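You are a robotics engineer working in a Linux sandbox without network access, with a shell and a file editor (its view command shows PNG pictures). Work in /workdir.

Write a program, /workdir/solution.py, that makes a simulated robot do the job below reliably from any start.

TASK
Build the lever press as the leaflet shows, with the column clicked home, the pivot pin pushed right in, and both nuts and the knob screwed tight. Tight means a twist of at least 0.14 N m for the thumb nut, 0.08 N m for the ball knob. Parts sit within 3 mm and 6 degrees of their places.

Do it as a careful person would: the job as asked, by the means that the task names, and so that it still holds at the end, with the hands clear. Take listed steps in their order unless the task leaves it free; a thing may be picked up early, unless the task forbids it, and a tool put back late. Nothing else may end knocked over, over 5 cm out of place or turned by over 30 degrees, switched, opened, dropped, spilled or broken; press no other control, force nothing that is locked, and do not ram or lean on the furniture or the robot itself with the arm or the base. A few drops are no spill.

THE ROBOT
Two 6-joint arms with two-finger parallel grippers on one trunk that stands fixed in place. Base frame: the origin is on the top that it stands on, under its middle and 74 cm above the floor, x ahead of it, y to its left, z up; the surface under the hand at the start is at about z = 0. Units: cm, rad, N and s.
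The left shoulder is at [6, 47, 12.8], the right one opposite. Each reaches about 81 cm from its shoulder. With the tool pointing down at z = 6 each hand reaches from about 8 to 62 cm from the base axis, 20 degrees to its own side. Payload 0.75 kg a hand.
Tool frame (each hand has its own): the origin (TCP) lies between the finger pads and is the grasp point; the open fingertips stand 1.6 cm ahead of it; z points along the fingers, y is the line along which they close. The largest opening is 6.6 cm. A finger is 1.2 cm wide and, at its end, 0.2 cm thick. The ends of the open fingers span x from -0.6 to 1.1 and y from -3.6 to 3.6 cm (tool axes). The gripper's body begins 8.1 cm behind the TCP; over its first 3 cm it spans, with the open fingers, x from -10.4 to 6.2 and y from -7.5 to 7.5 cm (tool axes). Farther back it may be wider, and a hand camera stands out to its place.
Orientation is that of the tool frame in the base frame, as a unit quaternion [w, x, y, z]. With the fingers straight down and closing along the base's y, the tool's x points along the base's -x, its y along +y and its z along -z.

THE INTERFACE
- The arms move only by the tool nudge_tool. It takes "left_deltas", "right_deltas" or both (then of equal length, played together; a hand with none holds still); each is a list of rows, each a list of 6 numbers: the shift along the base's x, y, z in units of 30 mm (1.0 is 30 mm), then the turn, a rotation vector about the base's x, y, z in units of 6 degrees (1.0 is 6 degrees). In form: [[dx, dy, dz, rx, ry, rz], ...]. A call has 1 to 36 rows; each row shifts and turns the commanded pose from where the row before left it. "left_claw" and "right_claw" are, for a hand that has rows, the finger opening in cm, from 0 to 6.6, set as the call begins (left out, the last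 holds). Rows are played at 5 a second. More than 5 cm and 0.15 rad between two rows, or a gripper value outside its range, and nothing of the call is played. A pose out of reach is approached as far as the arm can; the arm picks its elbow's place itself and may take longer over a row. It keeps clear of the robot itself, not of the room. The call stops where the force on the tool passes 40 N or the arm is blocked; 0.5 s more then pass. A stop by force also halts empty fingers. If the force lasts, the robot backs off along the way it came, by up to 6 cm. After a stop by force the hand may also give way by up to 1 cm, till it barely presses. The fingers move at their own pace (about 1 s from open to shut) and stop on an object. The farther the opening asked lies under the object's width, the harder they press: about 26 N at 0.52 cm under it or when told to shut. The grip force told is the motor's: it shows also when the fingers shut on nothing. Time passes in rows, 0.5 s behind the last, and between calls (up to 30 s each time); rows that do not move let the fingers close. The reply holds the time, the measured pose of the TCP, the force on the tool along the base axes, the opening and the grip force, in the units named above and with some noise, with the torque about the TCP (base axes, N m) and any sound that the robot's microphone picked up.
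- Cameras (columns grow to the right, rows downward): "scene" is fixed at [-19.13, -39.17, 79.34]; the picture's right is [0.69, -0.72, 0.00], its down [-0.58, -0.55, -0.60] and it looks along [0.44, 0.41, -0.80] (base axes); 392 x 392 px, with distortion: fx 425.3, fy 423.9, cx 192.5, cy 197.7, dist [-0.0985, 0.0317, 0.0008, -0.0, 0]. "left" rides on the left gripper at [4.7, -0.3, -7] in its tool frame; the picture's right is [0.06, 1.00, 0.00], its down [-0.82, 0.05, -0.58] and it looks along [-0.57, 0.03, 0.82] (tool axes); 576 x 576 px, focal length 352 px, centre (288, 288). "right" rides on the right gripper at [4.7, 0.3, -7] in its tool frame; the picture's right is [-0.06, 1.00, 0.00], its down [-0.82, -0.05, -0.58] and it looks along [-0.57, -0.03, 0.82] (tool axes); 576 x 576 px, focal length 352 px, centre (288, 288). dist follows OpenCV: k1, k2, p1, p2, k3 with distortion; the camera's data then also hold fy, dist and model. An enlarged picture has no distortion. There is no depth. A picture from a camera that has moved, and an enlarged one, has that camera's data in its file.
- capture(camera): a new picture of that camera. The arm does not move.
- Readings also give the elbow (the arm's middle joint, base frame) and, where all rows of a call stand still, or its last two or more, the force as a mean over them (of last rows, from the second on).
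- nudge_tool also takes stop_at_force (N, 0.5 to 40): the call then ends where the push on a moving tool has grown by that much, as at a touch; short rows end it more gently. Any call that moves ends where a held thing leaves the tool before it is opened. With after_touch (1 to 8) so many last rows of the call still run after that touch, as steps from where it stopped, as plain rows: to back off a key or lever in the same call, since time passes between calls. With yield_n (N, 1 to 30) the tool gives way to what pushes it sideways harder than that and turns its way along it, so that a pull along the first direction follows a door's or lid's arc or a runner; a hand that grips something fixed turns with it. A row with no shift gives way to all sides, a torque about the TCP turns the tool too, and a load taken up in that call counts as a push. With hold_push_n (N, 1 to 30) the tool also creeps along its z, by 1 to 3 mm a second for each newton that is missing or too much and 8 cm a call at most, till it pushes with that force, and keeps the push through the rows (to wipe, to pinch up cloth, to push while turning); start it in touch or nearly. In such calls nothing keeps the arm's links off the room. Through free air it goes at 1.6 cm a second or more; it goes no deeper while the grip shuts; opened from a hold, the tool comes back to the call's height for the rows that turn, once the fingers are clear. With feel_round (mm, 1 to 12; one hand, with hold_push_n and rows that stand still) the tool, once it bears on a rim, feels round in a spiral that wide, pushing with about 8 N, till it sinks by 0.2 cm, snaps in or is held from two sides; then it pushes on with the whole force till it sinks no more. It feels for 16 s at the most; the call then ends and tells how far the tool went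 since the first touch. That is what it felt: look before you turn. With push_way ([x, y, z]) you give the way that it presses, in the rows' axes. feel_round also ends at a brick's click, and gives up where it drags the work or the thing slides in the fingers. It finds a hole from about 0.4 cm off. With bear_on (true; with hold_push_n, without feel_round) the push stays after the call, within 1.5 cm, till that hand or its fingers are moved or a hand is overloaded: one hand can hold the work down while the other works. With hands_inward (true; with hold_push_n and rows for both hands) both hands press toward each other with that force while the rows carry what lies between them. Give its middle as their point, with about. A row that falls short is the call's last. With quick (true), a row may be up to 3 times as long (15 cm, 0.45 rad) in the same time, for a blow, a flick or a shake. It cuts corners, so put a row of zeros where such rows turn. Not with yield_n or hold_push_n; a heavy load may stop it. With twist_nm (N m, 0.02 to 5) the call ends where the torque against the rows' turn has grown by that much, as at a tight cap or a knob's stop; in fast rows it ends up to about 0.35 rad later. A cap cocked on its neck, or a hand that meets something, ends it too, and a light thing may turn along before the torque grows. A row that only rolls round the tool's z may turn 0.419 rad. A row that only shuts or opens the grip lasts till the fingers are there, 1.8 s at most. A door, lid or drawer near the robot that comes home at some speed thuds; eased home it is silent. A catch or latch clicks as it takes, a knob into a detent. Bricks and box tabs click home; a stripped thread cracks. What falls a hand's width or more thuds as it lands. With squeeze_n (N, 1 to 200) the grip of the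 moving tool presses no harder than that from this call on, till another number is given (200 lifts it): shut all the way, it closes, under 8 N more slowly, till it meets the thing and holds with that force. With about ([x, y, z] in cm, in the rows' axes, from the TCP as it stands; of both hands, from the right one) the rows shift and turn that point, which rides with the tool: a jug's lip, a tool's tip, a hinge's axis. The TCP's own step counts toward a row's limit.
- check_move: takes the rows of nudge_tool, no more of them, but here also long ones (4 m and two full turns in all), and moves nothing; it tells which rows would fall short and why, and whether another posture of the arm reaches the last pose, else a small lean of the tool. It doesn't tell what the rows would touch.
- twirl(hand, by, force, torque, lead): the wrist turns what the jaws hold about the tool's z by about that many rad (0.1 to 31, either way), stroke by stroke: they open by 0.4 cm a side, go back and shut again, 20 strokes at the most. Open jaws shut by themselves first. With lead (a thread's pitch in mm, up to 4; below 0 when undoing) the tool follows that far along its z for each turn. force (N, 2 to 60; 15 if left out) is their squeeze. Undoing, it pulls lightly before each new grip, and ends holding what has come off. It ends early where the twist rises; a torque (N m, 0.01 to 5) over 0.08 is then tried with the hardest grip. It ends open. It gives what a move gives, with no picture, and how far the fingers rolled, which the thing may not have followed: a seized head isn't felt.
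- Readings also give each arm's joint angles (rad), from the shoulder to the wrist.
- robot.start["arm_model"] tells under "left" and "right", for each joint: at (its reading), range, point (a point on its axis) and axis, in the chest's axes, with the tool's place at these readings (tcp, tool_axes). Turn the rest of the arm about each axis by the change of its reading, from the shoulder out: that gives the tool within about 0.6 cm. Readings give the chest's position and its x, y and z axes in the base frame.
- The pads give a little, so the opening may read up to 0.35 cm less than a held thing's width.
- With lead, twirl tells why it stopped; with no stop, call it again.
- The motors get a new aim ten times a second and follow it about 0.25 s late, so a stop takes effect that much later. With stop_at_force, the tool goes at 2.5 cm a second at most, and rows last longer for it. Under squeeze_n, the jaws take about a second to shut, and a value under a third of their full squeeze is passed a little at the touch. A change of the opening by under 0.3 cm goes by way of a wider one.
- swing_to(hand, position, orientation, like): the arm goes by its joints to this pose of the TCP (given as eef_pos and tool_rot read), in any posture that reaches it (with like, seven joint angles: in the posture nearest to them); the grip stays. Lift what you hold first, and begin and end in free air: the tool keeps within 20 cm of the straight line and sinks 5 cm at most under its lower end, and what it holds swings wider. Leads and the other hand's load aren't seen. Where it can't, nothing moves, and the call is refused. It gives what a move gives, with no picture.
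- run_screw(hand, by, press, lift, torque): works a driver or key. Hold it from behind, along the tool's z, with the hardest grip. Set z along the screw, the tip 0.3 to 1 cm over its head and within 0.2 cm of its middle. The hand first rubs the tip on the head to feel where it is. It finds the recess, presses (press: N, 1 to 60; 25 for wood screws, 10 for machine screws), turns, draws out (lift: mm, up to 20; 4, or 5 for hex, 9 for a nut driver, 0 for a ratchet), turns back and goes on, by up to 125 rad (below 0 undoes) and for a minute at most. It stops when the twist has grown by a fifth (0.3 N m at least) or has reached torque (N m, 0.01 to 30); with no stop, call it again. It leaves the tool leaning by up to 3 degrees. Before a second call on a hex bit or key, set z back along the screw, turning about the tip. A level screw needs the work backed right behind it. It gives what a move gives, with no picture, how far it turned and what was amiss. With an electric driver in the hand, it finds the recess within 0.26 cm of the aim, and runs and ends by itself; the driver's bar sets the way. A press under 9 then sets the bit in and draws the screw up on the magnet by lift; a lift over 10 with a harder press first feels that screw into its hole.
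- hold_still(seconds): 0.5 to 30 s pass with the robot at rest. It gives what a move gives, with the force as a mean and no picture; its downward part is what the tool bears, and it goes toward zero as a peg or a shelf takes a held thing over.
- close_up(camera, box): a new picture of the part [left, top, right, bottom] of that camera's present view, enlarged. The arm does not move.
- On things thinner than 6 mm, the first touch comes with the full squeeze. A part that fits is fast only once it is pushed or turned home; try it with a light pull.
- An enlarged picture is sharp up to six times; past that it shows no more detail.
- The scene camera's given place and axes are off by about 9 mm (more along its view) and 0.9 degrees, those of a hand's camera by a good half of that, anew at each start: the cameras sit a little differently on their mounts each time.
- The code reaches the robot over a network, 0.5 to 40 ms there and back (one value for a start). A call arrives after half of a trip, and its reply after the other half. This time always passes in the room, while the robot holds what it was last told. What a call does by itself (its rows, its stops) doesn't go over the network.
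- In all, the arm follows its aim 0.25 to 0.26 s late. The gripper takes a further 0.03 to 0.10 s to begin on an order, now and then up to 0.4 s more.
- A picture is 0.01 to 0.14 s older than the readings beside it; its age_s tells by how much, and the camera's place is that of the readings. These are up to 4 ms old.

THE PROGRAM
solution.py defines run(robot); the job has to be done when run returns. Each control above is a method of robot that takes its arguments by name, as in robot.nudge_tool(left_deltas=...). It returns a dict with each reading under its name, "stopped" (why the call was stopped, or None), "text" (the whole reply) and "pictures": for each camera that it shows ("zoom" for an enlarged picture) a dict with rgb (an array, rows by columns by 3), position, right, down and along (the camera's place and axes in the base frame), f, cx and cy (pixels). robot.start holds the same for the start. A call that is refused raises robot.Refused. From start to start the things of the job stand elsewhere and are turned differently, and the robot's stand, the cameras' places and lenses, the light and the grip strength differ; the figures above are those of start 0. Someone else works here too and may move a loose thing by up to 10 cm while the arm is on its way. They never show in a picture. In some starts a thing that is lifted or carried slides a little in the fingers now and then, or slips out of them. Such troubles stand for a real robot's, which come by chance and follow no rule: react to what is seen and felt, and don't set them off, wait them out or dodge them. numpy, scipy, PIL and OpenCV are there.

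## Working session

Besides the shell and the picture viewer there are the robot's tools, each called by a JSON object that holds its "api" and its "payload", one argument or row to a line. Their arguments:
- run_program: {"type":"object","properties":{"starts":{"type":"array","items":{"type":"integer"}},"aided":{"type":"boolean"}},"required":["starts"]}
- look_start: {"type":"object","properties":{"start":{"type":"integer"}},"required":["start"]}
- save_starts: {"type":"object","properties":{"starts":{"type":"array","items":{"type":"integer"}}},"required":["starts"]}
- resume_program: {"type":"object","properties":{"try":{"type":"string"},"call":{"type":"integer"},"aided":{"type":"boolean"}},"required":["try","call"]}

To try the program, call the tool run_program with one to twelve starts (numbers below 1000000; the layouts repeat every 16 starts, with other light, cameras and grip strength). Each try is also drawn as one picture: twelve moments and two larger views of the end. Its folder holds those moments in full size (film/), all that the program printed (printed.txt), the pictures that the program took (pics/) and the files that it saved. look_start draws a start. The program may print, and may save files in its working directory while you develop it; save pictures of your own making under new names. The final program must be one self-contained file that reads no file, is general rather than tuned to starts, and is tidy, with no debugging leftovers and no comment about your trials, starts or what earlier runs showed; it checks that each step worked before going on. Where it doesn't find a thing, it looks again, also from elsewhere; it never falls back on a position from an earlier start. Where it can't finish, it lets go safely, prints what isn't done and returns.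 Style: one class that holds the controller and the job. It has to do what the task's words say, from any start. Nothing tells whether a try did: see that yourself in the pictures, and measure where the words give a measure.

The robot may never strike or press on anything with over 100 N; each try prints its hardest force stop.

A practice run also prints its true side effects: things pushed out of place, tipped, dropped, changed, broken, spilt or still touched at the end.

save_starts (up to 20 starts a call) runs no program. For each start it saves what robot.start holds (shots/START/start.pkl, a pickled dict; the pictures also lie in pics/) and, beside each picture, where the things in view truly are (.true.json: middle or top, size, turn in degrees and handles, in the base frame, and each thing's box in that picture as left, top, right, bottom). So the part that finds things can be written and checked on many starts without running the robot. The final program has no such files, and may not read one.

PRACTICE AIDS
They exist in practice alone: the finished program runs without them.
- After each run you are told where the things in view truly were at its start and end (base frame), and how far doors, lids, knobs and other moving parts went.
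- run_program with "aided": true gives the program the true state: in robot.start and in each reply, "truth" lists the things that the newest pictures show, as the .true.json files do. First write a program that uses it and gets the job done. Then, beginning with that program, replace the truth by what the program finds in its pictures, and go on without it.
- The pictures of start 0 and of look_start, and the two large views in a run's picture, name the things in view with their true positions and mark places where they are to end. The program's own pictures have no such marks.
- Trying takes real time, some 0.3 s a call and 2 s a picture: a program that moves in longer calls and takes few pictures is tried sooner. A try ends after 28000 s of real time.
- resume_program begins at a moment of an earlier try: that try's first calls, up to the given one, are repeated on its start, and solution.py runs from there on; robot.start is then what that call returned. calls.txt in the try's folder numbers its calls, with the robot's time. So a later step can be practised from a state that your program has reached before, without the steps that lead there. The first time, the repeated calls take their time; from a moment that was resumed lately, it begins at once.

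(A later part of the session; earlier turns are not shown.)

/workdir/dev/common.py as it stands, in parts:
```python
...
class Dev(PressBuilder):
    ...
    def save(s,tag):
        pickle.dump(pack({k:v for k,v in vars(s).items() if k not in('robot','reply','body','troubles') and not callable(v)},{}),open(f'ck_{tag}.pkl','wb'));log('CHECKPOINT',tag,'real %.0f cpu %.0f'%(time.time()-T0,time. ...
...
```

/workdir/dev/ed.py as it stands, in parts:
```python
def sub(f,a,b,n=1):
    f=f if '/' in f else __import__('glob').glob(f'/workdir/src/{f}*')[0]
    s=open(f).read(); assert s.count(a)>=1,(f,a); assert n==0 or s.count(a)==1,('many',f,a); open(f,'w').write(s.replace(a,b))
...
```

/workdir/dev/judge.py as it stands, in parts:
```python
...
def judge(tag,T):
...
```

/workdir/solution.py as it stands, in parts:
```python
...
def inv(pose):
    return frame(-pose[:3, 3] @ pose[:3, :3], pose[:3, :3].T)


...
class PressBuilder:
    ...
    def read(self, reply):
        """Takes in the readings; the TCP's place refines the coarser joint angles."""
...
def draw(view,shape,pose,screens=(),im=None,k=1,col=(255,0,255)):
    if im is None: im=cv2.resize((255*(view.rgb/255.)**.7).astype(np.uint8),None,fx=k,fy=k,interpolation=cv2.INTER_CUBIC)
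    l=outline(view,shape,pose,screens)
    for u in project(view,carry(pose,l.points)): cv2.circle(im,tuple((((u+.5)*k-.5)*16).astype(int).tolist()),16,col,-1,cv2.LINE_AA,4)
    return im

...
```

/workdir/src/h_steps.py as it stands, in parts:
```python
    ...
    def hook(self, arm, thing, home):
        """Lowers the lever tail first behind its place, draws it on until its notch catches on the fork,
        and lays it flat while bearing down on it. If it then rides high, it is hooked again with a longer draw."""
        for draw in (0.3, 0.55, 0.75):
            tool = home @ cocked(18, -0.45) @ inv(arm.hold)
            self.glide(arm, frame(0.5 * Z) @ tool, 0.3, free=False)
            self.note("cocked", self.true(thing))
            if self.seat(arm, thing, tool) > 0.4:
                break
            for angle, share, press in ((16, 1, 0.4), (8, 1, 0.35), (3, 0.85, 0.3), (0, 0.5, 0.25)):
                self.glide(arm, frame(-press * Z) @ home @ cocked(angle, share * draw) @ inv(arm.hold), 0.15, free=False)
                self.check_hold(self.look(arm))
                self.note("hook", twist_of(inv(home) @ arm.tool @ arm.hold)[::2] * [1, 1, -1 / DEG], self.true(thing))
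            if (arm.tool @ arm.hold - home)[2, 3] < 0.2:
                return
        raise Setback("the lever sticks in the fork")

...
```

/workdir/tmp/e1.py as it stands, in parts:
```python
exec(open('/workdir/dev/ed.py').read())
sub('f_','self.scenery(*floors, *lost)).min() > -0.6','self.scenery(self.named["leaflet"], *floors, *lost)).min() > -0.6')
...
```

```bash
cd /workdir && python3 - <<'E'
exec(open('/workdir/dev/ed.py').read())
sub('h_','''            if (arm.tool @ arm.hold - home)[2, 3] < 0.2:
                return
''','''            along, _, height = (inv(home) @ arm.tool @ arm.hold)[:3, 3]
            if along > -0.2 and height < 0.2:
                return
''')
sub('h_','If it then rides high, it is hooked again with a longer draw.','If it then rides high or short, it is hooked with a longer draw.')
E
sed -n 55,72p src/h_steps.py; python3 build.py; wc -l solution.py; grep -n "truth\|self.note\|self.save\|open(\|pickle\|TRUE" solution.py | head; grep -n "def cocked" -A6 solution.py; awk '{ if (length($0)>140) print FILENAME": "FNR": "length($0) }' solution.py | head
```

```text
    def hook(self, arm, thing, home):
        """Lowers the lever tail first behind its place, draws it on until its notch catches on the fork,
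        and lays it flat while bearing down on it. If it then rides high or short, it is hooked with a longer draw."""
        for draw in (0.3, 0.55, 0.75):
            tool = home @ cocked(18, -0.45) @ inv(arm.hold)
            self.glide(arm, frame(0.5 * Z) @ tool, 0.3, free=False)
            self.note("cocked", self.true(thing))
            if self.seat(arm, thing, tool) > 0.4:
                break
            for angle, share, press in ((16, 1, 0.4), (8, 1, 0.35), (3, 0.85, 0.3), (0, 0.5, 0.25)):
                self.glide(arm, frame(-press * Z) @ home @ cocked(angle, share * draw) @ inv(arm.hold), 0.15, free=False)
                self.check_hold(self.look(arm))
                self.note("hook", twist_of(inv(home) @ arm.tool @ arm.hold)[::2] * [1, 1, -1 / DEG], self.true(thing))
            along, _, height = (inv(home) @ arm.tool @ arm.hold)[:3, 3]
            if along > -0.2 and height < 0.2:
                return
        raise Setback("the lever sticks in the fork")

UNUSED __init__
UNUSED run
1963 solution.py
271:def cocked(degrees, shift):
272-    """The lever raised by that much about the rear edge of the fork's floor, and shifted along itself."""
273-    return frame((-1.1, 0, 0.4), rot(-Y * degrees * DEG)) @ frame((1.1 + shift, 0, -0.4))
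274-
275-
276-KINDS = {
277-    "base": kind("green", 1, [grip((-6, 0, 2.3), X, 4.4)]),
```

{"api": "run_program", "payload": {
  "starts": [112,113,114,115,116,117,118,119,120,121,122,123]
}}

```text
start 112: the program ran to its end; ended at 1584 s after 1596 calls; force stops 0; side effects: none; picture: runs/077_start112/film.png
truly, at the start (base frame, cm): press base middle [24.8, 2.8, 1.9], turned 65.0 degrees; die plate middle [17.4, 36.9, 0.5], turned 162.0 degrees; brass nest middle [10.0, 11.2, 1.2], turned -175.0 degrees; press head middle [42.6, 33.4, 4.4], turned -74.0 degrees; guide bush middle [33.4, -14.0, 1.9], turned 13.0 degrees; return spring middle [17.1, -10.8, 1.1], turned 49.0 degrees; steel ram middle [24.3, -18.5, 5.2], turned -85.0 degrees; finger guard middle [24.7, -23.7, 3.4], turned -85.0 degrees; red lever middle [9.9, -14.9, 1.6], turned -61.0 degrees; pivot pin middle [25.1, -31.0, 0.9], turned -62.0 degrees; thumb nut middle [15.6, 26.9, 0.7], turned -116.0 degrees; thumb nut middle [9.1, 31.7, 0.7], turned 118.0 degrees; square column middle [26.3, 26.1, 5.6], turned -47.0 degrees; ball knob middle [10.9, -30.5, 1.4], turned 51.0 degrees; leaflet middle [49.6, 3.2, 13.3], turned -94.0 degrees; wooden holder middle [24.5, -21.1, 1.5], turned -85.0 degrees
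truly, at the end (base frame, cm): press base middle [24.5, 0.2, 1.9], turned 66.0 degrees; die plate middle [24.7, 0.6, 1.9], turned -114.0 degrees; brass nest middle [24.7, 0.7, 2.6], turned -114.0 degrees; press head middle [23.3, -2.3, 14.8], turned 66.0 degrees; guide bush middle [24.7, 0.7, 12.1], turned -31.0 degrees; return spring middle [24.6, 0.7, 14.6], turned -167.0 degrees; steel ram middle [24.6, 0.7, 11.9], turned -99.0 degrees; finger guard middle [27.1, 6.0, 4.4], turned -114.0 degrees; red lever middle [24.9, 1.2, 18.3], turned 66.0 degrees; pivot pin middle [23.8, -3.0, 18.0], turned 66.0 degrees; thumb nut middle [21.7, 1.9, 3.1], turned 49.0 degrees; thumb nut middle [27.6, -0.7, 3.1], turned -28.0 degrees; square column middle [22.0, -5.3, 7.0], turned -114.0 degrees; ball knob middle [27.2, 6.4, 19.9], turned 45.0 degrees; wooden holder middle [24.4, -21.2, 1.5], turned -85.0 degrees
Setback: the spring has slid in the fingers.
The press is built.

start 113: the program ran to its end; ended at 1617 s after 1410 calls; force stops 0; side effects: none; picture: runs/077_start113/film.png
truly, at the start (base frame, cm): press base middle [33.9, -7.1, 1.9], turned 176.0 degrees; die plate middle [2.5, 29.0, 0.5], turned 61.0 degrees; brass nest middle [28.3, 6.7, 1.2], turned -10.0 degrees; press head middle [33.1, 12.4, 4.4], turned -179.0 degrees; guide bush middle [37.3, -43.3, 1.9], turned -3.0 degrees; return spring middle [4.5, -9.6, 1.1], turned 3.0 degrees; steel ram middle [38.4, -21.0, 5.2], turned -78.0 degrees; finger guard middle [39.5, -26.1, 3.4], turned -78.0 degrees; red lever middle [24.5, -23.6, 1.6], turned 55.0 degrees; pivot pin middle [9.9, -27.2, 0.9], turned -121.0 degrees; thumb nut middle [12.4, 21.3, 0.7], turned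 103.0 degrees; thumb nut middle [33.2, 38.7, 0.7], turned -145.0 degrees; square column middle [34.3, 18.6, 5.6], turned -95.0 degrees; ball knob middle [7.9, -34.4, 1.4], turned 15.0 degrees; wooden holder middle [39.0, -23.5, 1.5], turned -78.0 degrees; leaflet middle [55.7, -3.4, 13.3], turned -89.0 degrees
truly, at the end (base frame, cm): press base middle [31.5, -10.0, 1.9], turned 173.0 degrees; die plate middle [31.0, -9.9, 1.9], turned -7.0 degrees; brass nest middle [31.0, -9.9, 2.6], turned -7.0 degrees; press head middle [34.1, -10.4, 14.8], turned 173.0 degrees; guide bush middle [30.9, -10.0, 12.2], turned -24.0 degrees; return spring middle [30.9, -10.0, 14.6], turned -70.0 degrees; steel ram middle [30.9, -10.0, 11.9], turned -112.0 degrees; finger guard middle [25.1, -9.2, 4.4], turned 173.0 degrees; red lever middle [30.3, -9.9, 18.3], turned 173.0 degrees; pivot pin middle [34.7, -9.7, 18.0], turned 170.0 degrees; thumb nut middle [30.6, -13.1, 3.1], turned -116.0 degrees; thumb nut middle [31.4, -6.8, 3.1], turned -118.0 degrees; square column middle [37.4, -10.7, 7.0], turned -97.0 degrees; ball knob middle [24.7, -9.3, 19.9], turned -157.0 degrees; wooden holder middle [38.9, -23.5, 1.5], turned -79.0 degrees
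Setback: the nut slipped out of the fingers.
Setback: the pin slipped out of the fingers.
The press is built.

start 114: the program ran to its end; ended at 1562 s after 1315 calls; force stops 0; side effects: none; picture: runs/077_start114/film.png
truly, at the start (base frame, cm): press base middle [38.7, -14.4, 1.9], turned 178.0 degrees; die plate middle [17.9, -9.4, 0.5], turned 157.0 degrees; brass nest middle [25.3, 5.4, 1.2], turned 171.0 degrees; press head middle [42.1, 32.4, 4.4], turned -171.0 degrees; guide bush middle [28.5, -48.1, 1.9], turned 152.0 degrees; return spring middle [15.8, -26.4, 1.1], turned 130.0 degrees; steel ram middle [41.1, -31.1, 5.2], turned -74.0 degrees; finger guard middle [42.6, -36.1, 3.4], turned -74.0 degrees; red lever middle [31.9, -30.7, 1.6], turned -93.0 degrees; pivot pin middle [26.6, -37.9, 0.9], turned -123.0 degrees; thumb nut middle [20.4, 11.3, 0.7], turned -71.0 degrees; thumb nut middle [26.4, 27.2, 0.7], turned -71.0 degrees; square column middle [46.4, 9.4, 5.6], turned -123.0 degrees; ball knob middle [18.3, -37.4, 1.4], turned 103.0 degrees; wooden holder middle [41.8, -33.6, 1.5], turned -74.0 degrees; leaflet middle [60.7, -14.8, 13.3], turned -89.0 degrees
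truly, at the end (base frame, cm): press base middle [38.7, -14.4, 1.9], turned 178.0 degrees; die plate middle [38.1, -14.4, 1.9], turned 178.0 degrees; brass nest middle [38.1, -14.4, 2.6], turned 178.0 degrees; press head middle [41.3, -14.5, 14.8], turned 178.0 degrees; guide bush middle [38.2, -14.5, 12.1], turned 160.0 degrees; return spring middle [38.1, -14.5, 14.6], turned 52.0 degrees; steel ram middle [38.2, -14.5, 11.9], turned -78.0 degrees; finger guard middle [32.3, -14.2, 4.4], turned -2.0 degrees; red lever middle [37.5, -14.3, 18.3], turned 177.0 degrees; pivot pin middle [41.8, -13.8, 18.0], turned 178.0 degrees; thumb nut middle [38.1, -17.6, 3.1], turned -132.0 degrees; thumb nut middle [38.3, -11.2, 3.1], turned -153.0 degrees; square column middle [44.7, -14.6, 7.0], turned -92.0 degrees; ball knob middle [31.9, -14.0, 19.9], turned 55.0 degrees; wooden holder middle [41.7, -33.7, 1.5], turned -74.0 degrees
Setback: the nest slipped out of the fingers.
Setback: the column has slid in the fingers.
Setback: the column has slid in the fingers.
Setback: the lever slipped out of the fingers.
The press is built.

start 115: the program ran to its end; ended at 1341 s after 1297 calls; force stops 0; side effects: none; picture: runs/077_start115/film.png
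truly, at the start (base frame, cm): press base middle [26.6, 3.0, 1.9], turned 35.0 degrees; die plate middle [52.4, 38.6, 0.5], turned -81.0 degrees; brass nest middle [18.0, 17.9, 1.2], turned 136.0 degrees; press head middle [28.3, 42.1, 4.4], turned -55.0 degrees; guide bush middle [21.6, -37.0, 1.9], turned 160.0 degrees; steel ram middle [37.9, -18.7, 5.2], turned -76.0 degrees; finger guard middle [39.2, -23.8, 3.4], turned -76.0 degrees; red lever middle [29.5, -17.4, 1.6], turned -96.0 degrees; pivot pin middle [34.7, -33.7, 0.9], turned -102.0 degrees; thumb nut middle [13.0, 17.5, 0.7], turned -90.0 degrees; thumb nut middle [7.1, 31.1, 0.7], turned 5.0 degrees; square column middle [47.4, 25.2, 5.6], turned -121.0 degrees; ball knob middle [13.5, -33.8, 1.4], turned 43.0 degrees; wooden holder middle [38.5, -21.2, 1.5], turned -76.0 degrees; leaflet middle [58.2, -4.1, 13.3], turned -92.0 degrees
truly, at the end (base frame, cm): press base middle [18.5, -2.8, 1.9], turned 54.0 degrees; die plate middle [18.7, -2.4, 1.9], turned -126.0 degrees; brass nest middle [18.7, -2.4, 2.6], turned -126.0 degrees; press head middle [16.9, -4.9, 14.8], turned 54.0 degrees; guide bush middle [18.8, -2.4, 12.2], turned -1.0 degrees; return spring middle [18.8, -2.3, 14.6], turned 39.0 degrees; steel ram middle [18.7, -2.4, 11.9], turned 100.0 degrees; finger guard middle [22.2, 2.4, 4.4], turned -126.0 degrees; red lever middle [19.2, -1.8, 18.3], turned 53.0 degrees; pivot pin middle [17.2, -5.7, 18.0], turned 54.0 degrees; thumb nut middle [21.3, -4.3, 3.1], turned -166.0 degrees; thumb nut middle [16.2, -0.5, 3.1], turned -60.0 degrees; square column middle [14.9, -7.6, 7.0], turned 54.0 degrees; ball knob middle [22.6, 2.7, 19.9], turned -109.0 degrees; wooden holder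 middle [38.4, -21.3, 1.5], turned -76.0 degrees; blue carton middle [22.0, -75.0, 1.7], turned 7.0 degrees
Setback: the knob is not where it was.
The press is built.

start 116: the program ran to its end; ended at 1326 s after 1378 calls; force stops 0; side effects: none; picture: runs/077_start116/film.png
truly, at the start (base frame, cm): press base middle [19.5, 4.4, 1.9], turned 36.0 degrees; die plate middle [16.3, 24.3, 0.5], turned -17.0 degrees; brass nest middle [36.0, 19.3, 1.2], turned 29.0 degrees; press head middle [27.0, 41.7, 4.4], turned 169.0 degrees; guide bush middle [9.9, -8.6, 1.9], turned -75.0 degrees; return spring middle [17.4, -26.0, 1.1], turned 90.0 degrees; steel ram middle [34.0, -19.3, 5.2], turned -121.0 degrees; finger guard middle [31.4, -23.7, 3.4], turned -121.0 degrees; red lever middle [21.4, -19.5, 1.6], turned -95.0 degrees; pivot pin middle [14.0, -20.4, 0.9], turned -125.0 degrees; thumb nut middle [-6.3, 27.6, 0.7], turned 43.0 degrees; thumb nut middle [17.6, 40.2, 0.7], turned 0.0 degrees; square column middle [22.9, 27.6, 5.6], turned -62.0 degrees; ball knob middle [17.7, -32.4, 1.4], turned 90.0 degrees; wooden holder middle [32.7, -21.5, 1.5], turned -121.0 degrees; leaflet middle [50.1, 12.5, 13.3], turned -88.0 degrees
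truly, at the end (base frame, cm): press base middle [19.7, 1.4, 1.9], turned 48.0 degrees; die plate middle [20.0, 1.7, 1.9], turned 48.0 degrees; brass nest middle [20.0, 1.7, 2.6], turned -132.0 degrees; press head middle [17.9, -0.6, 14.8], turned 48.0 degrees; guide bush middle [20.0, 1.8, 12.2], turned -75.0 degrees; return spring middle [20.0, 1.9, 14.6], turned -57.0 degrees; steel ram middle [20.0, 1.8, 11.9], turned -116.0 degrees; finger guard middle [23.9, 6.1, 4.4], turned -132.0 degrees; red lever middle [20.5, 2.2, 18.3], turned 47.0 degrees; pivot pin middle [18.1, -1.4, 18.0], turned 48.0 degrees; thumb nut middle [17.6, 3.9, 3.1], turned 56.0 degrees; thumb nut middle [22.4, -0.4, 3.1], turned 9.0 degrees; square column middle [15.7, -3.1, 7.0], turned 48.0 degrees; ball knob middle [24.3, 6.4, 19.9], turned -103.0 degrees; wooden holder middle [32.7, -21.5, 1.5], turned -120.0 degrees; leaflet middle [50.1, 12.5, 13.3], turned -88.0 degrees
The press is built.

start 117: the program ran to its end; ended at 1271 s after 1398 calls; force stops 0; side effects: none; picture: runs/077_start117/film.png
truly, at the start (base frame, cm): press base middle [30.0, 0.0, 1.9], turned 142.0 degrees; die plate middle [37.6, 41.4, 0.5], turned 46.0 degrees; brass nest middle [44.8, 30.8, 1.2], turned -108.0 degrees; press head middle [31.3, 13.3, 4.4], turned 4.0 degrees; guide bush middle [10.3, -29.8, 1.9], turned 36.0 degrees; return spring middle [21.1, -41.5, 1.1], turned 50.0 degrees; steel ram middle [35.0, -15.5, 5.2], turned -85.0 degrees; finger guard middle [35.5, -20.7, 3.4], turned -85.0 degrees; red lever middle [28.6, -23.9, 1.6], turned -85.0 degrees; pivot pin middle [21.3, -19.5, 0.9], turned -98.0 degrees; thumb nut middle [9.7, 24.2, 0.7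], turned 46.0 degrees; thumb nut middle [21.6, 43.5, 0.7], turned -39.0 degrees; square column middle [27.2, 30.5, 5.6], turned -58.0 degrees; wooden holder middle [35.3, -18.1, 1.5], turned -85.0 degrees; leaflet middle [54.2, -0.9, 13.3], turned -88.0 degrees
truly, at the end (base frame, cm): press base middle [18.8, -5.1, 1.9], turned 137.0 degrees; die plate middle [18.4, -4.7, 1.9], turned 137.0 degrees; brass nest middle [18.4, -4.7, 2.6], turned 137.0 degrees; press head middle [20.7, -6.9, 14.8], turned 137.0 degrees; return spring middle [18.3, -4.7, 14.6], turned -8.0 degrees; steel ram middle [18.4, -4.7, 11.9], turned -160.0 degrees; finger guard middle [14.1, -0.6, 4.4], turned -43.0 degrees; red lever middle [17.8, -4.4, 18.3], turned 138.0 degrees; pivot pin middle [21.5, -6.7, 18.0], turned 137.0 degrees; thumb nut middle [16.2, -7.0, 3.1], turned 26.0 degrees; thumb nut middle [20.6, -2.4, 3.1], turned -126.0 degrees; ball knob middle [13.6, -0.6, 19.9], turned -14.0 degrees; wooden holder middle [35.2, -18.2, 1.5], turned -85.0 degrees
Setback: the plate slipped out of the fingers.
The press is built.

start 118: the program ran to its end; ended at 1242 s after 1345 calls; force stops 0; side effects: none; picture: runs/077_start118/film.png
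truly, at the start (base frame, cm): press base middle [20.5, -0.4, 1.9], turned -158.0 degrees; die plate middle [-10.9, 36.6, 0.5], turned -156.0 degrees; brass nest middle [2.9, 28.4, 1.2], turned 47.0 degrees; press head middle [20.1, 24.3, 4.4], turned -96.0 degrees; guide bush middle [16.6, 11.7, 1.9], turned 119.0 degrees; return spring middle [40.9, -31.6, 1.1], turned 106.0 degrees; steel ram middle [30.5, -14.8, 5.2], turned -103.0 degrees; finger guard middle [29.3, -19.9, 3.4], turned -103.0 degrees; red lever middle [8.3, -17.8, 1.6], turned 180.0 degrees; pivot pin middle [11.6, -26.8, 0.9], turned -89.0 degrees; thumb nut middle [11.2, 21.1, 0.7], turned -106.0 degrees; square column middle [26.5, 30.1, 5.6], turned -61.0 degrees; ball knob middle [-0.1, -30.7, 1.4], turned -52.0 degrees; leaflet middle [46.3, 4.8, 13.3], turned -89.0 degrees; wooden holder middle [29.9, -17.4, 1.5], turned -103.0 degrees
truly, at the end (base frame, cm): press base middle [20.5, -0.3, 1.9], turned -158.0 degrees; die plate middle [20.0, -0.5, 1.9], turned 22.0 degrees; brass nest middle [20.0, -0.4, 2.6], turned 22.0 degrees; press head middle [23.0, 0.6, 14.8], turned -158.0 degrees; guide bush middle [20.0, -0.5, 12.2], turned -103.0 degrees; return spring middle [19.9, -0.5, 14.6], turned 101.0 degrees; steel ram middle [20.0, -0.4, 11.9], turned -101.0 degrees; finger guard middle [14.5, -2.7, 4.4], turned -159.0 degrees; red lever middle [19.4, -0.7, 18.3], turned -160.0 degrees; pivot pin middle [23.2, 1.5, 18.0], turned -158.0 degrees; thumb nut middle [18.8, 2.5, 3.1], turned -106.0 degrees; thumb nut middle [21.2, -3.5, 3.1], turned 23.0 degrees; square column middle [26.1, 1.9, 7.0], turned -158.0 degrees; ball knob middle [14.1, -2.6, 19.9], turned -172.0 degrees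; wooden holder middle [29.8, -17.5, 1.5], turned -103.0 degrees; leaflet middle [46.3, 4.8, 13.3], turned -89.0 degrees
The press is built.

start 119: the program ran to its end; ended at 1176 s after 934 calls; force stops 0; side effects: none; picture: runs/077_start119/film.png
truly, at the start (base frame, cm): press base middle [24.2, -1.9, 1.9], turned 52.0 degrees; die plate middle [39.5, 14.0, 0.5], turned -87.0 degrees; brass nest middle [40.4, 41.8, 1.2], turned 10.0 degrees; press head middle [15.2, 19.1, 4.4], turned -93.0 degrees; guide bush middle [51.7, -27.4, 1.9], turned 160.0 degrees; return spring middle [37.4, -4.2, 1.1], turned 124.0 degrees; steel ram middle [42.6, -15.5, 5.2], turned -74.0 degrees; finger guard middle [44.1, -20.5, 3.4], turned -74.0 degrees; red lever middle [31.9, -22.7, 1.6], turned -88.0 degrees; pivot pin middle [21.4, -28.6, 0.9], turned -114.0 degrees; thumb nut middle [24.5, 26.5, 0.7], turned 48.0 degrees; thumb nut middle [13.2, 31.8, 0.7], turned -160.0 degrees; square column middle [43.3, 27.5, 5.6], turned -95.0 degrees; ball knob middle [41.7, -44.3, 1.4], turned 52.0 degrees; wooden holder middle [43.3, -18.0, 1.5], turned -74.0 degrees; leaflet middle [60.2, 1.5, 13.3], turned -88.0 degrees
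truly, at the end (base frame, cm): press base middle [14.7, -4.4, 1.9], turned 41.0 degrees; die plate middle [15.1, -4.0, 1.9], turned 42.0 degrees; brass nest middle [15.1, -4.0, 2.6], turned -138.0 degrees; press head middle [12.7, -6.1, 14.8], turned 41.0 degrees; guide bush middle [15.1, -4.0, 12.2], turned -85.0 degrees; return spring middle [15.1, -4.0, 14.6], turned -36.0 degrees; steel ram middle [15.1, -4.0, 11.9], turned 112.0 degrees; finger guard middle [19.6, -0.1, 4.4], turned -138.0 degrees; red lever middle [15.6, -3.6, 18.3], turned 40.0 degrees; pivot pin middle [12.8, -7.0, 18.0], turned 40.0 degrees; thumb nut middle [13.0, -1.6, 3.1], turned -15.0 degrees; thumb nut middle [17.2, -6.4, 3.1], turned 162.0 degrees; square column middle [10.2, -8.4, 7.0], turned 41.0 degrees; ball knob middle [19.9, 0.1, 19.9], turned -102.0 degrees; wooden holder middle [43.3, -18.0, 1.5], turned -74.0 degrees
The press is built.

start 120: the program ran to its end; ended at 1250 s after 1024 calls; force stops 0; side effects: none; picture: runs/077_start120/film.png
truly, at the start (base frame, cm): press base middle [24.8, -3.5, 1.9], turned -140.0 degrees; die plate middle [2.9, 8.7, 0.5], turned -82.0 degrees; brass nest middle [25.8, 11.7, 1.2], turned -42.0 degrees; press head middle [44.5, 26.4, 4.4], turned 67.0 degrees; guide bush middle [40.8, -33.6, 1.9], turned 152.0 degrees; return spring middle [39.8, -29.2, 1.1], turned 167.0 degrees; steel ram middle [34.4, -18.3, 5.2], turned -84.0 degrees; finger guard middle [34.9, -23.4, 3.4], turned -84.0 degrees; red lever middle [21.9, -23.7, 1.6], turned -136.0 degrees; pivot pin middle [8.7, -30.2, 0.9], turned -73.0 degrees; thumb nut middle [8.8, 35.6, 0.7], turned -19.0 degrees; square column middle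 [27.2, 21.6, 5.6], turned -48.0 degrees; ball knob middle [22.4, -36.2, 1.4], turned 164.0 degrees; wooden holder middle [34.7, -20.9, 1.5], turned -84.0 degrees; leaflet middle [55.1, -4.5, 13.3], turned -89.0 degrees
truly, at the end (base frame, cm): press base middle [17.0, -4.3, 1.9], turned -134.0 degrees; die plate middle [16.6, -4.7, 1.9], turned -134.0 degrees; brass nest middle [16.6, -4.7, 2.6], turned 46.0 degrees; press head middle [18.9, -2.4, 14.8], turned -134.0 degrees; guide bush middle [16.6, -4.7, 12.1], turned 124.0 degrees; steel ram middle [16.6, -4.7, 11.9], turned -87.0 degrees; finger guard middle [12.5, -8.9, 4.4], turned -134.0 degrees; red lever middle [16.1, -5.1, 18.3], turned -135.0 degrees; pivot pin middle [18.6, -1.5, 18.0], turned -134.0 degrees; thumb nut middle [14.3, -2.5, 3.1], turned -65.0 degrees; thumb nut middle [19.0, -6.9, 3.1], turned 125.0 degrees; square column middle [21.1, 0.0, 7.0], turned -134.0 degrees; ball knob middle [12.2, -9.1, 19.9], turned 177.0 degrees; wooden holder middle [34.6, -20.9, 1.5], turned -85.0 degrees
The press is built.

start 121: the program ran to its end; ended at 1372 s after 1309 calls; force stops 0; side effects: none; picture: runs/077_start121/film.png
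truly, at the start (base frame, cm): press base middle [20.3, -5.6, 1.9], turned 30.0 degrees; die plate middle [32.9, 32.1, 0.5], turned -63.0 degrees; brass nest middle [39.3, 1.5, 1.2], turned -141.0 degrees; press head middle [22.8, 13.7, 4.4], turned 70.0 degrees; guide bush middle [46.5, -34.5, 1.9], turned -169.0 degrees; return spring middle [24.6, -37.2, 1.1], turned -93.0 degrees; steel ram middle [39.5, -17.8, 5.2], turned -112.0 degrees; finger guard middle [37.5, -22.6, 3.4], turned -112.0 degrees; red lever middle [28.4, -25.3, 1.6], turned -82.0 degrees; pivot pin middle [22.7, -26.9, 0.9], turned -100.0 degrees; thumb nut middle [31.4, 18.3, 0.7], turned -116.0 degrees; thumb nut middle [13.8, 35.0, 0.7], turned 70.0 degrees; square column middle [38.9, 17.5, 5.6], turned -95.0 degrees; ball knob middle [14.2, -36.4, 1.4], turned -11.0 degrees; wooden holder middle [38.5, -20.2, 1.5], turned -112.0 degrees; leaflet middle [56.4, -5.8, 13.3], turned -90.0 degrees
truly, at the end (base frame, cm): press base middle [20.3, -5.5, 1.9], turned 30.0 degrees; die plate middle [20.8, -5.3, 1.9], turned -149.0 degrees; brass nest middle [20.8, -5.2, 2.6], turned -149.0 degrees; press head middle [18.0, -6.9, 14.8], turned 30.0 degrees; guide bush middle [20.8, -5.3, 12.1], turned -50.0 degrees; return spring middle [20.8, -5.3, 14.6], turned 86.0 degrees; steel ram middle [20.8, -5.3, 11.9], turned 62.0 degrees; finger guard middle [25.9, -2.3, 4.4], turned -150.0 degrees; red lever middle [21.3, -4.9, 18.3], turned 31.0 degrees; pivot pin middle [18.0, -7.8, 18.0], turned -150.0 degrees; thumb nut middle [19.2, -2.5, 3.1], turned -173.0 degrees; thumb nut middle [22.4, -8.0, 3.1], turned 57.0 degrees; square column middle [15.2, -8.6, 7.0], turned 120.0 degrees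; ball knob middle [26.2, -2.0, 19.9], turned 80.0 degrees; wooden holder middle [38.4, -20.3, 1.5], turned -112.0 degrees
Setback: the nut is not where it was.
Setback: the pin slipped out of the fingers.
The press is built.

start 122: the program ran to its end; ended at 1425 s after 1249 calls; force stops 0; side effects: none; picture: runs/077_start122/film.png
truly, at the start (base frame, cm): press base middle [16.0, 10.4, 1.9], turned -112.0 degrees; die plate middle [37.4, 9.6, 0.5], turned 56.0 degrees; brass nest middle [33.2, 35.3, 1.2], turned -86.0 degrees; press head middle [34.1, 24.1, 4.4], turned -87.0 degrees; guide bush middle [28.5, 1.5, 1.9], turned 5.0 degrees; return spring middle [30.7, -6.7, 1.1], turned -20.0 degrees; steel ram middle [40.1, -26.2, 5.2], turned -113.0 degrees; finger guard middle [38.1, -31.0, 3.4], turned -113.0 degrees; red lever middle [27.2, -16.6, 1.6], turned -112.0 degrees; pivot pin middle [16.4, -17.7, 0.9], turned -76.0 degrees; thumb nut middle [20.5, 33.4, 0.7], turned 73.0 degrees; thumb nut middle [20.2, 42.5, 0.7], turned 119.0 degrees; square column middle [43.0, 25.1, 5.6], turned -101.0 degrees; ball knob middle [25.1, -34.3, 1.4], turned -90.0 degrees; leaflet middle [56.9, 5.3, 13.3], turned -93.0 degrees; wooden holder middle [39.1, -28.6, 1.5], turned -113.0 degrees
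truly, at the end (base frame, cm): press base middle [15.9, 10.5, 1.9], turned -113.0 degrees; die plate middle [15.7, 10.0, 1.9], turned 67.0 degrees; brass nest middle [15.7, 10.0, 2.6], turned -113.0 degrees; press head middle [17.0, 12.9, 14.8], turned -113.0 degrees; guide bush middle [15.7, 10.0, 12.1], turned 132.0 degrees; steel ram middle [15.8, 10.0, 11.9], turned 69.0 degrees; finger guard middle [13.5, 4.6, 4.4], turned -113.0 degrees; red lever middle [15.5, 9.4, 18.3], turned -113.0 degrees; pivot pin middle [16.5, 13.7, 18.0], turned -114.0 degrees; thumb nut middle [12.8, 11.3, 3.1], turned 57.0 degrees; thumb nut middle [18.7, 8.8, 3.1], turned 127.0 degrees; square column middle [18.3, 16.0, 7.0], turned -113.0 degrees; ball knob middle [13.3, 4.1, 19.9], turned -35.0 degrees; wooden holder middle [38.8, -28.8, 1.5], turned -112.0 degrees; blue carton middle [22.0, -75.0, 1.7], turned 7.0 degrees
Setback: the nut has slid in the fingers.
The press is built.

start 123: the program ran to its end; ended at 1435 s after 1247 calls; force stops 0; side effects: none; picture: runs/077_start123/film.png
truly, at the start (base frame, cm): press base middle [22.9, -13.6, 1.9], turned 76.0 degrees; die plate middle [16.2, 17.5, 0.5], turned 138.0 degrees; brass nest middle [25.4, 32.4, 1.2], turned 22.0 degrees; press head middle [38.8, 15.9, 4.4], turned 129.0 degrees; guide bush middle [28.4, 3.9, 1.9], turned 91.0 degrees; return spring middle [37.0, -3.0, 1.1], turned 129.0 degrees; steel ram middle [41.6, -24.8, 5.2], turned -101.0 degrees; finger guard middle [40.6, -29.9, 3.4], turned -101.0 degrees; red lever middle [33.2, -21.0, 1.6], turned -90.0 degrees; pivot pin middle [17.3, -28.2, 0.9], turned -85.0 degrees; thumb nut middle [18.6, 31.3, 0.7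], turned 117.0 degrees; thumb nut middle [34.1, 44.3, 0.7], turned -52.0 degrees; square column middle [40.4, 24.2, 5.6], turned -75.0 degrees; ball knob middle [19.3, -40.4, 1.4], turned -141.0 degrees; leaflet middle [57.2, 9.3, 13.3], turned -91.0 degrees; wooden holder middle [41.1, -27.3, 1.5], turned -101.0 degrees
truly, at the end (base frame, cm): press base middle [22.9, -13.6, 1.9], turned 76.0 degrees; die plate middle [23.0, -13.1, 1.9], turned 76.0 degrees; brass nest middle [23.0, -13.1, 2.6], turned -104.0 degrees; press head middle [22.2, -16.2, 14.8], turned 76.0 degrees; guide bush middle [23.0, -13.1, 12.2], turned -60.0 degrees; return spring middle [23.0, -13.0, 14.6], turned -25.0 degrees; steel ram middle [22.9, -13.1, 11.9], turned 137.0 degrees; finger guard middle [24.4, -7.4, 4.4], turned -104.0 degrees; red lever middle [23.2, -12.5, 18.3], turned 74.0 degrees; pivot pin middle [22.8, -16.8, 18.0], turned 76.0 degrees; thumb nut middle [26.1, -13.9, 3.1], turned -100.0 degrees; thumb nut middle [19.9, -12.3, 3.1], turned 48.0 degrees; square column middle [21.4, -19.4, 7.0], turned -104.0 degrees; ball knob middle [24.7, -7.0, 19.9], turned 24.0 degrees; wooden holder middle [41.0, -27.4, 1.5], turned -101.0 degrees
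The press is built.
```

```bash
cd /workdir && cp solution.py tmp/final_077.py && ls runs/077_start117 runs/077_start117/film | head -40; ls runs/077_start117/pics | tail -6; cat dev/judge.py | head -50
```

```text
runs/077_start117:
calls.txt
film
film.png
pics
printed.txt
solution.py

runs/077_start117/film:
00_0s.png
01_41s.png
02_77s.png
03_143s.png
04_209s.png
05_302s.png
06_421s.png
07_594s.png
08_817s.png
09_956s.png
10_1118s.png
11_1271s.png
834_right.json
834_right.png
840_right.json
840_right.png
850_right.json
850_right.png
exec(open('/workdir/dev/off.py').read())
def judge(tag,T):
    B=[t for t in T if t['name']=='press base'][0];G=frame([*B['centre'][:2],0],rot(Z*B['yaw']*DEG));out=[];seen=0
    for t in T:
        n=NAMES[t['name']];k=KINDS[n]
        if not k.host: continue
        seen+=1;P=frame();u=KINDS[k.host]
        while u.host: P=u.places[0]@P;u=KINDS[u.host]
        e=min((carry(inv(G),t['centre'])-carry(P@p,SHAPES[n].middle) for p in k.places),key=norm)
        y=wrap(t['yaw']-B['yaw'],360/k.turns) if k.turns else 0
        if norm(e)>.2 or abs(y)>2 or n in('pin',): out.append(f"{n} {e.round(2)} {y:.0f}"+(f" t{t['tilt']}" if 'tilt' in t else ''))
    print(tag,seen,'|'.join(out))
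if __name__=='__main__':
  for p in sys.argv[1:]:
    for d in sorted(glob.glob(f'/workdir/runs/{p}*')):
        f=open(d+'/looks.pkl','rb')
        while True:
            try: L=pickle.load(f)
            except EOFError: break
        judge(os.path.basename(d),L['truth'])
```

View /workdir/runs/077_start117/film.png

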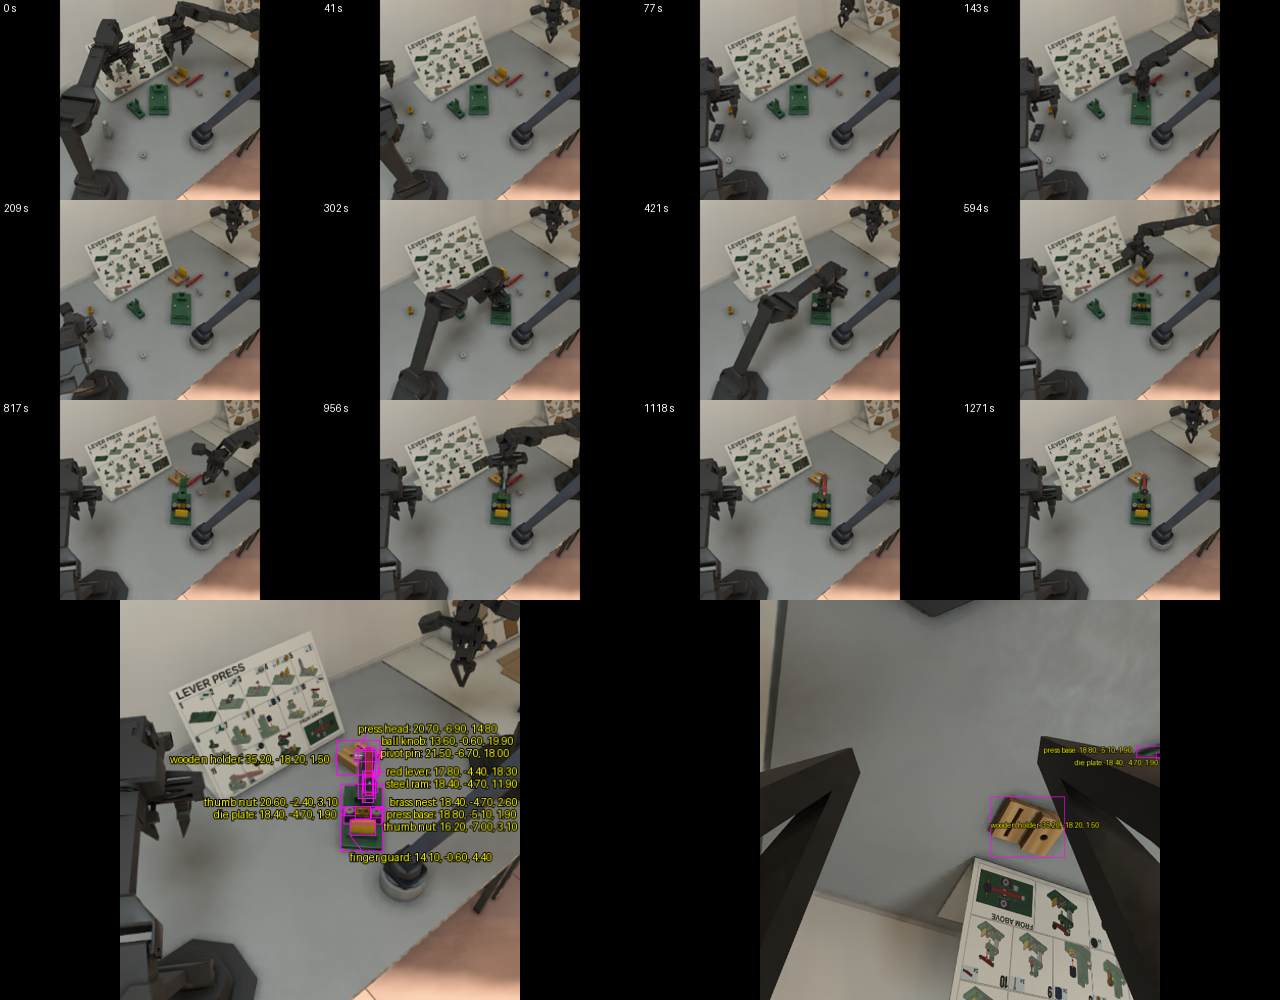

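```bash
cd /workdir && for s in 117 120 122; do ls runs/077_start$s/pics | grep png | sort -n | tail -14 | tr '\n' ' '; echo; done
python3 - <<'E'
import glob,os
from PIL import Image
W=Image.new('RGB',(6*300,3*300))
for r,s in enumerate((117,120,122)):
    F=sorted(glob.glob(f'/workdir/runs/077_start{s}/pics/*.png'),key=lambda f:int(os.path.basename(f).split('_')[0]))
    print(len(F))
    for c,f in enumerate(F[-16::3]):
        W.paste(Image.open(f).resize((300,300)),(c*300,r*300))
W.save('/workdir/tmp/end077.png')
E
```

```text
1231_right.png 1233_right.png 1240_right.png 1250_right.png 1359_right.png 1362_right.png 1364_right.png 1368_right.png 1372_right.png 1375_right.png 1381_right.png 1430_right.png 1435_right.png 1446_right.png 
919_right.png 921_right.png 928_right.png 938_right.png 985_right.png 988_right.png 990_right.png 993_right.png 999_right.png 1002_right.png 1008_right.png 1057_right.png 1063_right.png 1073_right.png 
1129_right.png 1132_right.png 1135_right.png 1141_right.png 1148_left.png 1151_left.png 1155_left.png 1158_left.png 1162_left.png 1165_left.png 1171_left.png 1282_left.png 1287_left.png 1299_left.png 
163
158
186
```

View /workdir/tmp/end077.png

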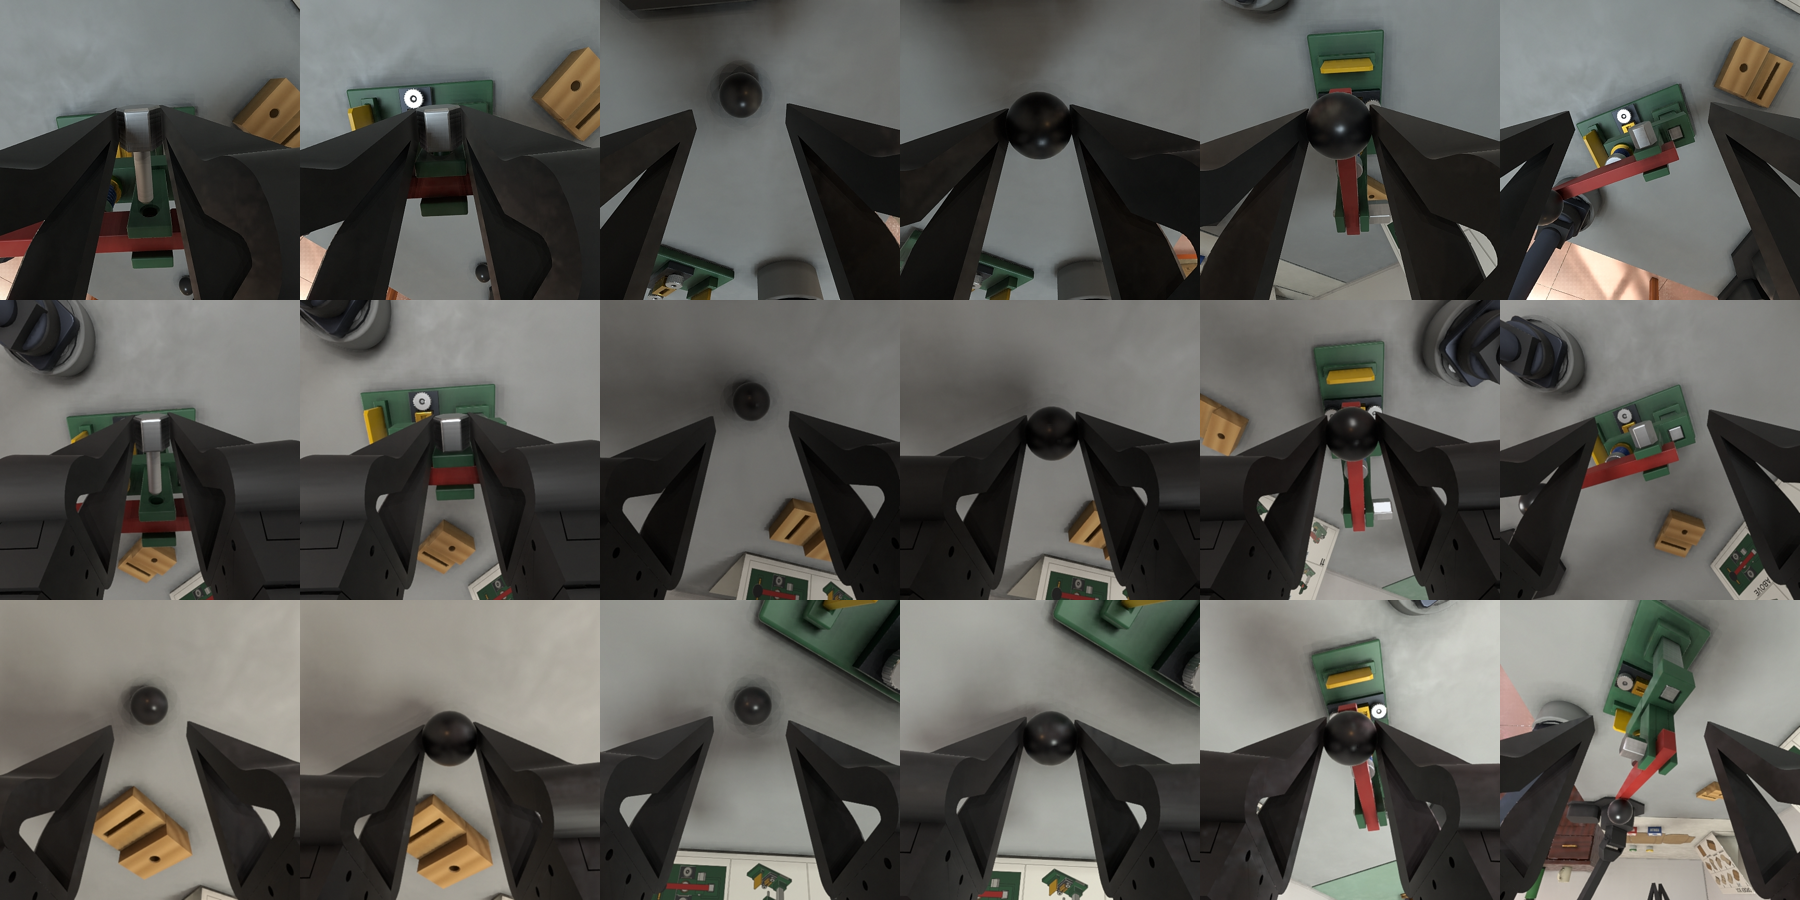

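```bash
cd /workdir && cat > tmp/j077.py <<'E'
__name__='x'
exec(open('/workdir/dev/judge.py').read())
N=['press base','die plate','brass nest','press head','guide bush','return spring','steel ram','finger guard','red lever','pivot pin','thumb nut','thumb nut','square column','ball knob']
D={112:"24.5 0.2 1.9 66;24.7 0.6 1.9 -114;24.7 0.7 2.6 -114;23.3 -2.3 14.8 66;24.7 0.7 12.1 -31;24.6 0.7 14.6 -167;24.6 0.7 11.9 -99;27.1 6.0 4.4 -114;24.9 1.2 18.3 66;23.8 -3.0 18.0 66;21.7 1.9 3.1 49;27.6 -0.7 3.1 -28;22.0 -5.3 7.0 -114;27.2 6.4 19.9 45",
113:"31.5 -10.0 1.9 173;31.0 -9.9 1.9 -7;31.0 -9.9 2.6 -7;34.1 -10.4 14.8 173;30.9 -10.0 12.2 -24;30.9 -10.0 14.6 -70;30.9 -10.0 11.9 -112;25.1 -9.2 4.4 173;30.3 -9.9 18.3 173;34.7 -9.7 18.0 170;30.6 -13.1 3.1 -116;31.4 -6.8 3.1 -118;37.4 -10.7 7.0 -97;24.7 -9.3 19.9 -157",
114:"38.7 -14.4 1.9 178;38.1 -14.4 1.9 178;38.1 -14.4 2.6 178;41.3 -14.5 14.8 178;38.2 -14.5 12.1 160;38.1 -14.5 14.6 52;38.2 -14.5 11.9 -78;32.3 -14.2 4.4 -2;37.5 -14.3 18.3 177;41.8 -13.8 18.0 178;38.1 -17.6 3.1 -132;38.3 -11.2 3.1 -153;44.7 -14.6 7.0 -92;31.9 -14.0 19.9 55",
115:"18.5 -2.8 1.9 54;18.7 -2.4 1.9 -126;18.7 -2.4 2.6 -126;16.9 -4.9 14.8 54;18.8 -2.4 12.2 -1;18.8 -2.3 14.6 39;18.7 -2.4 11.9 100;22.2 2.4 4.4 -126;19.2 -1.8 18.3 53;17.2 -5.7 18.0 54;21.3 -4.3 3.1 -166;16.2 -0.5 3.1 -60;14.9 -7.6 7.0 54;22.6 2.7 19.9 -109",
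116:"19.7 1.4 1.9 48;20.0 1.7 1.9 48;20.0 1.7 2.6 -132;17.9 -0.6 14.8 48;20.0 1.8 12.2 -75;20.0 1.9 14.6 -57;20.0 1.8 11.9 -116;23.9 6.1 4.4 -132;20.5 2.2 18.3 47;18.1 -1.4 18.0 48;17.6 3.9 3.1 56;22.4 -0.4 3.1 9;15.7 -3.1 7.0 48;24.3 6.4 19.9 -103",
117:"18.8 -5.1 1.9 137;18.4 -4.7 1.9 137;18.4 -4.7 2.6 137;20.7 -6.9 14.8 137;;18.3 -4.7 14.6 -8;18.4 -4.7 11.9 -160;14.1 -0.6 4.4 -43;17.8 -4.4 18.3 138;21.5 -6.7 18.0 137;16.2 -7.0 3.1 26;20.6 -2.4 3.1 -126;;13.6 -0.6 19.9 -14",
118:"20.5 -0.3 1.9 -158;20.0 -0.5 1.9 22;20.0 -0.4 2.6 22;23.0 0.6 14.8 -158;20.0 -0.5 12.2 -103;19.9 -0.5 14.6 101;20.0 -0.4 11.9 -101;14.5 -2.7 4.4 -159;19.4 -0.7 18.3 -160;23.2 1.5 18.0 -158;18.8 2.5 3.1 -106;21.2 -3.5 3.1 23;26.1 1.9 7.0 -158;14.1 -2.6 19.9 -172",
119:"14.7 -4.4 1.9 41;15.1 -4.0 1.9 42;15.1 -4.0 2.6 -138;12.7 -6.1 14.8 41;15.1 -4.0 12.2 -85;15.1 -4.0 14.6 -36;15.1 -4.0 11.9 112;19.6 -0.1 4.4 -138;15.6 -3.6 18.3 40;12.8 -7.0 18.0 40;13.0 -1.6 3.1 -15;17.2 -6.4 3.1 162;10.2 -8.4 7.0 41;19.9 0.1 19.9 -102",
120:"17.0 -4.3 1.9 -134;16.6 -4.7 1.9 -134;16.6 -4.7 2.6 46;18.9 -2.4 14.8 -134;16.6 -4.7 12.1 124;;16.6 -4.7 11.9 -87;12.5 -8.9 4.4 -134;16.1 -5.1 18.3 -135;18.6 -1.5 18.0 -134;14.3 -2.5 3.1 -65;19.0 -6.9 3.1 125;21.1 0.0 7.0 -134;12.2 -9.1 19.9 177",
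121:"20.3 -5.5 1.9 30;20.8 -5.3 1.9 -149;20.8 -5.2 2.6 -149;18.0 -6.9 14.8 30;20.8 -5.3 12.1 -50;20.8 -5.3 14.6 86;20.8 -5.3 11.9 62;25.9 -2.3 4.4 -150;21.3 -4.9 18.3 31;18.0 -7.8 18.0 -150;19.2 -2.5 3.1 -173;22.4 -8.0 3.1 57;15.2 -8.6 7.0 120;26.2 -2.0 19.9 80",
122:"15.9 10.5 1.9 -113;15.7 10.0 1.9 67;15.7 10.0 2.6 -113;17.0 12.9 14.8 -113;15.7 10.0 12.1 132;;15.8 10.0 11.9 69;13.5 4.6 4.4 -113;15.5 9.4 18.3 -113;16.5 13.7 18.0 -114;12.8 11.3 3.1 57;18.7 8.8 3.1 127;18.3 16.0 7.0 -113;13.3 4.1 19.9 -35",
123:"22.9 -13.6 1.9 76;23.0 -13.1 1.9 76;23.0 -13.1 2.6 -104;22.2 -16.2 14.8 76;23.0 -13.1 12.2 -60;23.0 -13.0 14.6 -25;22.9 -13.1 11.9 137;24.4 -7.4 4.4 -104;23.2 -12.5 18.3 74;22.8 -16.8 18.0 76;26.1 -13.9 3.1 -100;19.9 -12.3 3.1 48;21.4 -19.4 7.0 -104;24.7 -7.0 19.9 24"}
for s,d in D.items():
    T=[dict(name=n,centre=np.array(v.split()[:3],float),yaw=float(v.split()[3])) for n,v in zip(N,d.split(';')) if v]
    judge(s,T)
E
python3 tmp/j077.py; cmp solution.py tmp/final_077.py && cmp solution.py runs/077_start117/solution.py && echo same
```

```text
112 13 pin [0.09 0.09 0.  ] 0|knob [ 0.11  0.06 -0.25] 0
113 13 lever [ 0.2   0.05 -0.1 ] 0|pin [0.16 0.06 0.  ] -3|knob [ 0.18  0.13 -0.25] 0
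114 13 lever [ 0.2  -0.06 -0.1 ] -1|pin [ 0.22  0.04 -0.  ] 0|knob [ 0.16 -0.16 -0.25] 0
115 13 lever [ 0.22  0.02 -0.1 ] -1|pin [ 0.19  0.1  -0.  ] 0|knob [ 0.21 -0.08 -0.25] 0
116 13 pin [0.15 0.07 0.  ] 0|knob [ 0.14 -0.07 -0.25] 0
117 11 lever [ 0.21  0.17 -0.1 ] 1|pin [0.23 0.08 0.  ] 0|knob [ 0.22  0.26 -0.25] 0
118 13 lever [ 0.17 -0.04 -0.1 ] -2|pin [0.12 0.09 0.  ] 0|knob [ 0.15 -0.26 -0.25] 0
119 13 lever [ 0.2   0.01 -0.1 ] -1|pin [0.16 0.03 0.  ] -1|knob [ 0.23 -0.02 -0.25] 0
120 12 lever [ 0.2  -0.09 -0.1 ] -1|pin [ 0.17 -0.04 -0.  ] 0|knob [ 0.14 -0.12 -0.25] 0
121 13 pin [ 0.16 -0.09  0.  ] -180|knob [ 0.21  0.08 -0.25] 0
122 12 lever [ 0.17  0.06 -0.1 ] 0|pin [ 0.12  0.05 -0.  ] -1|knob [ 0.26  0.11 -0.25] 0
123 13 pin [0.17 0.07 0.  ] 0|knob [ 0.19 -0.15 -0.25] 0
same
```

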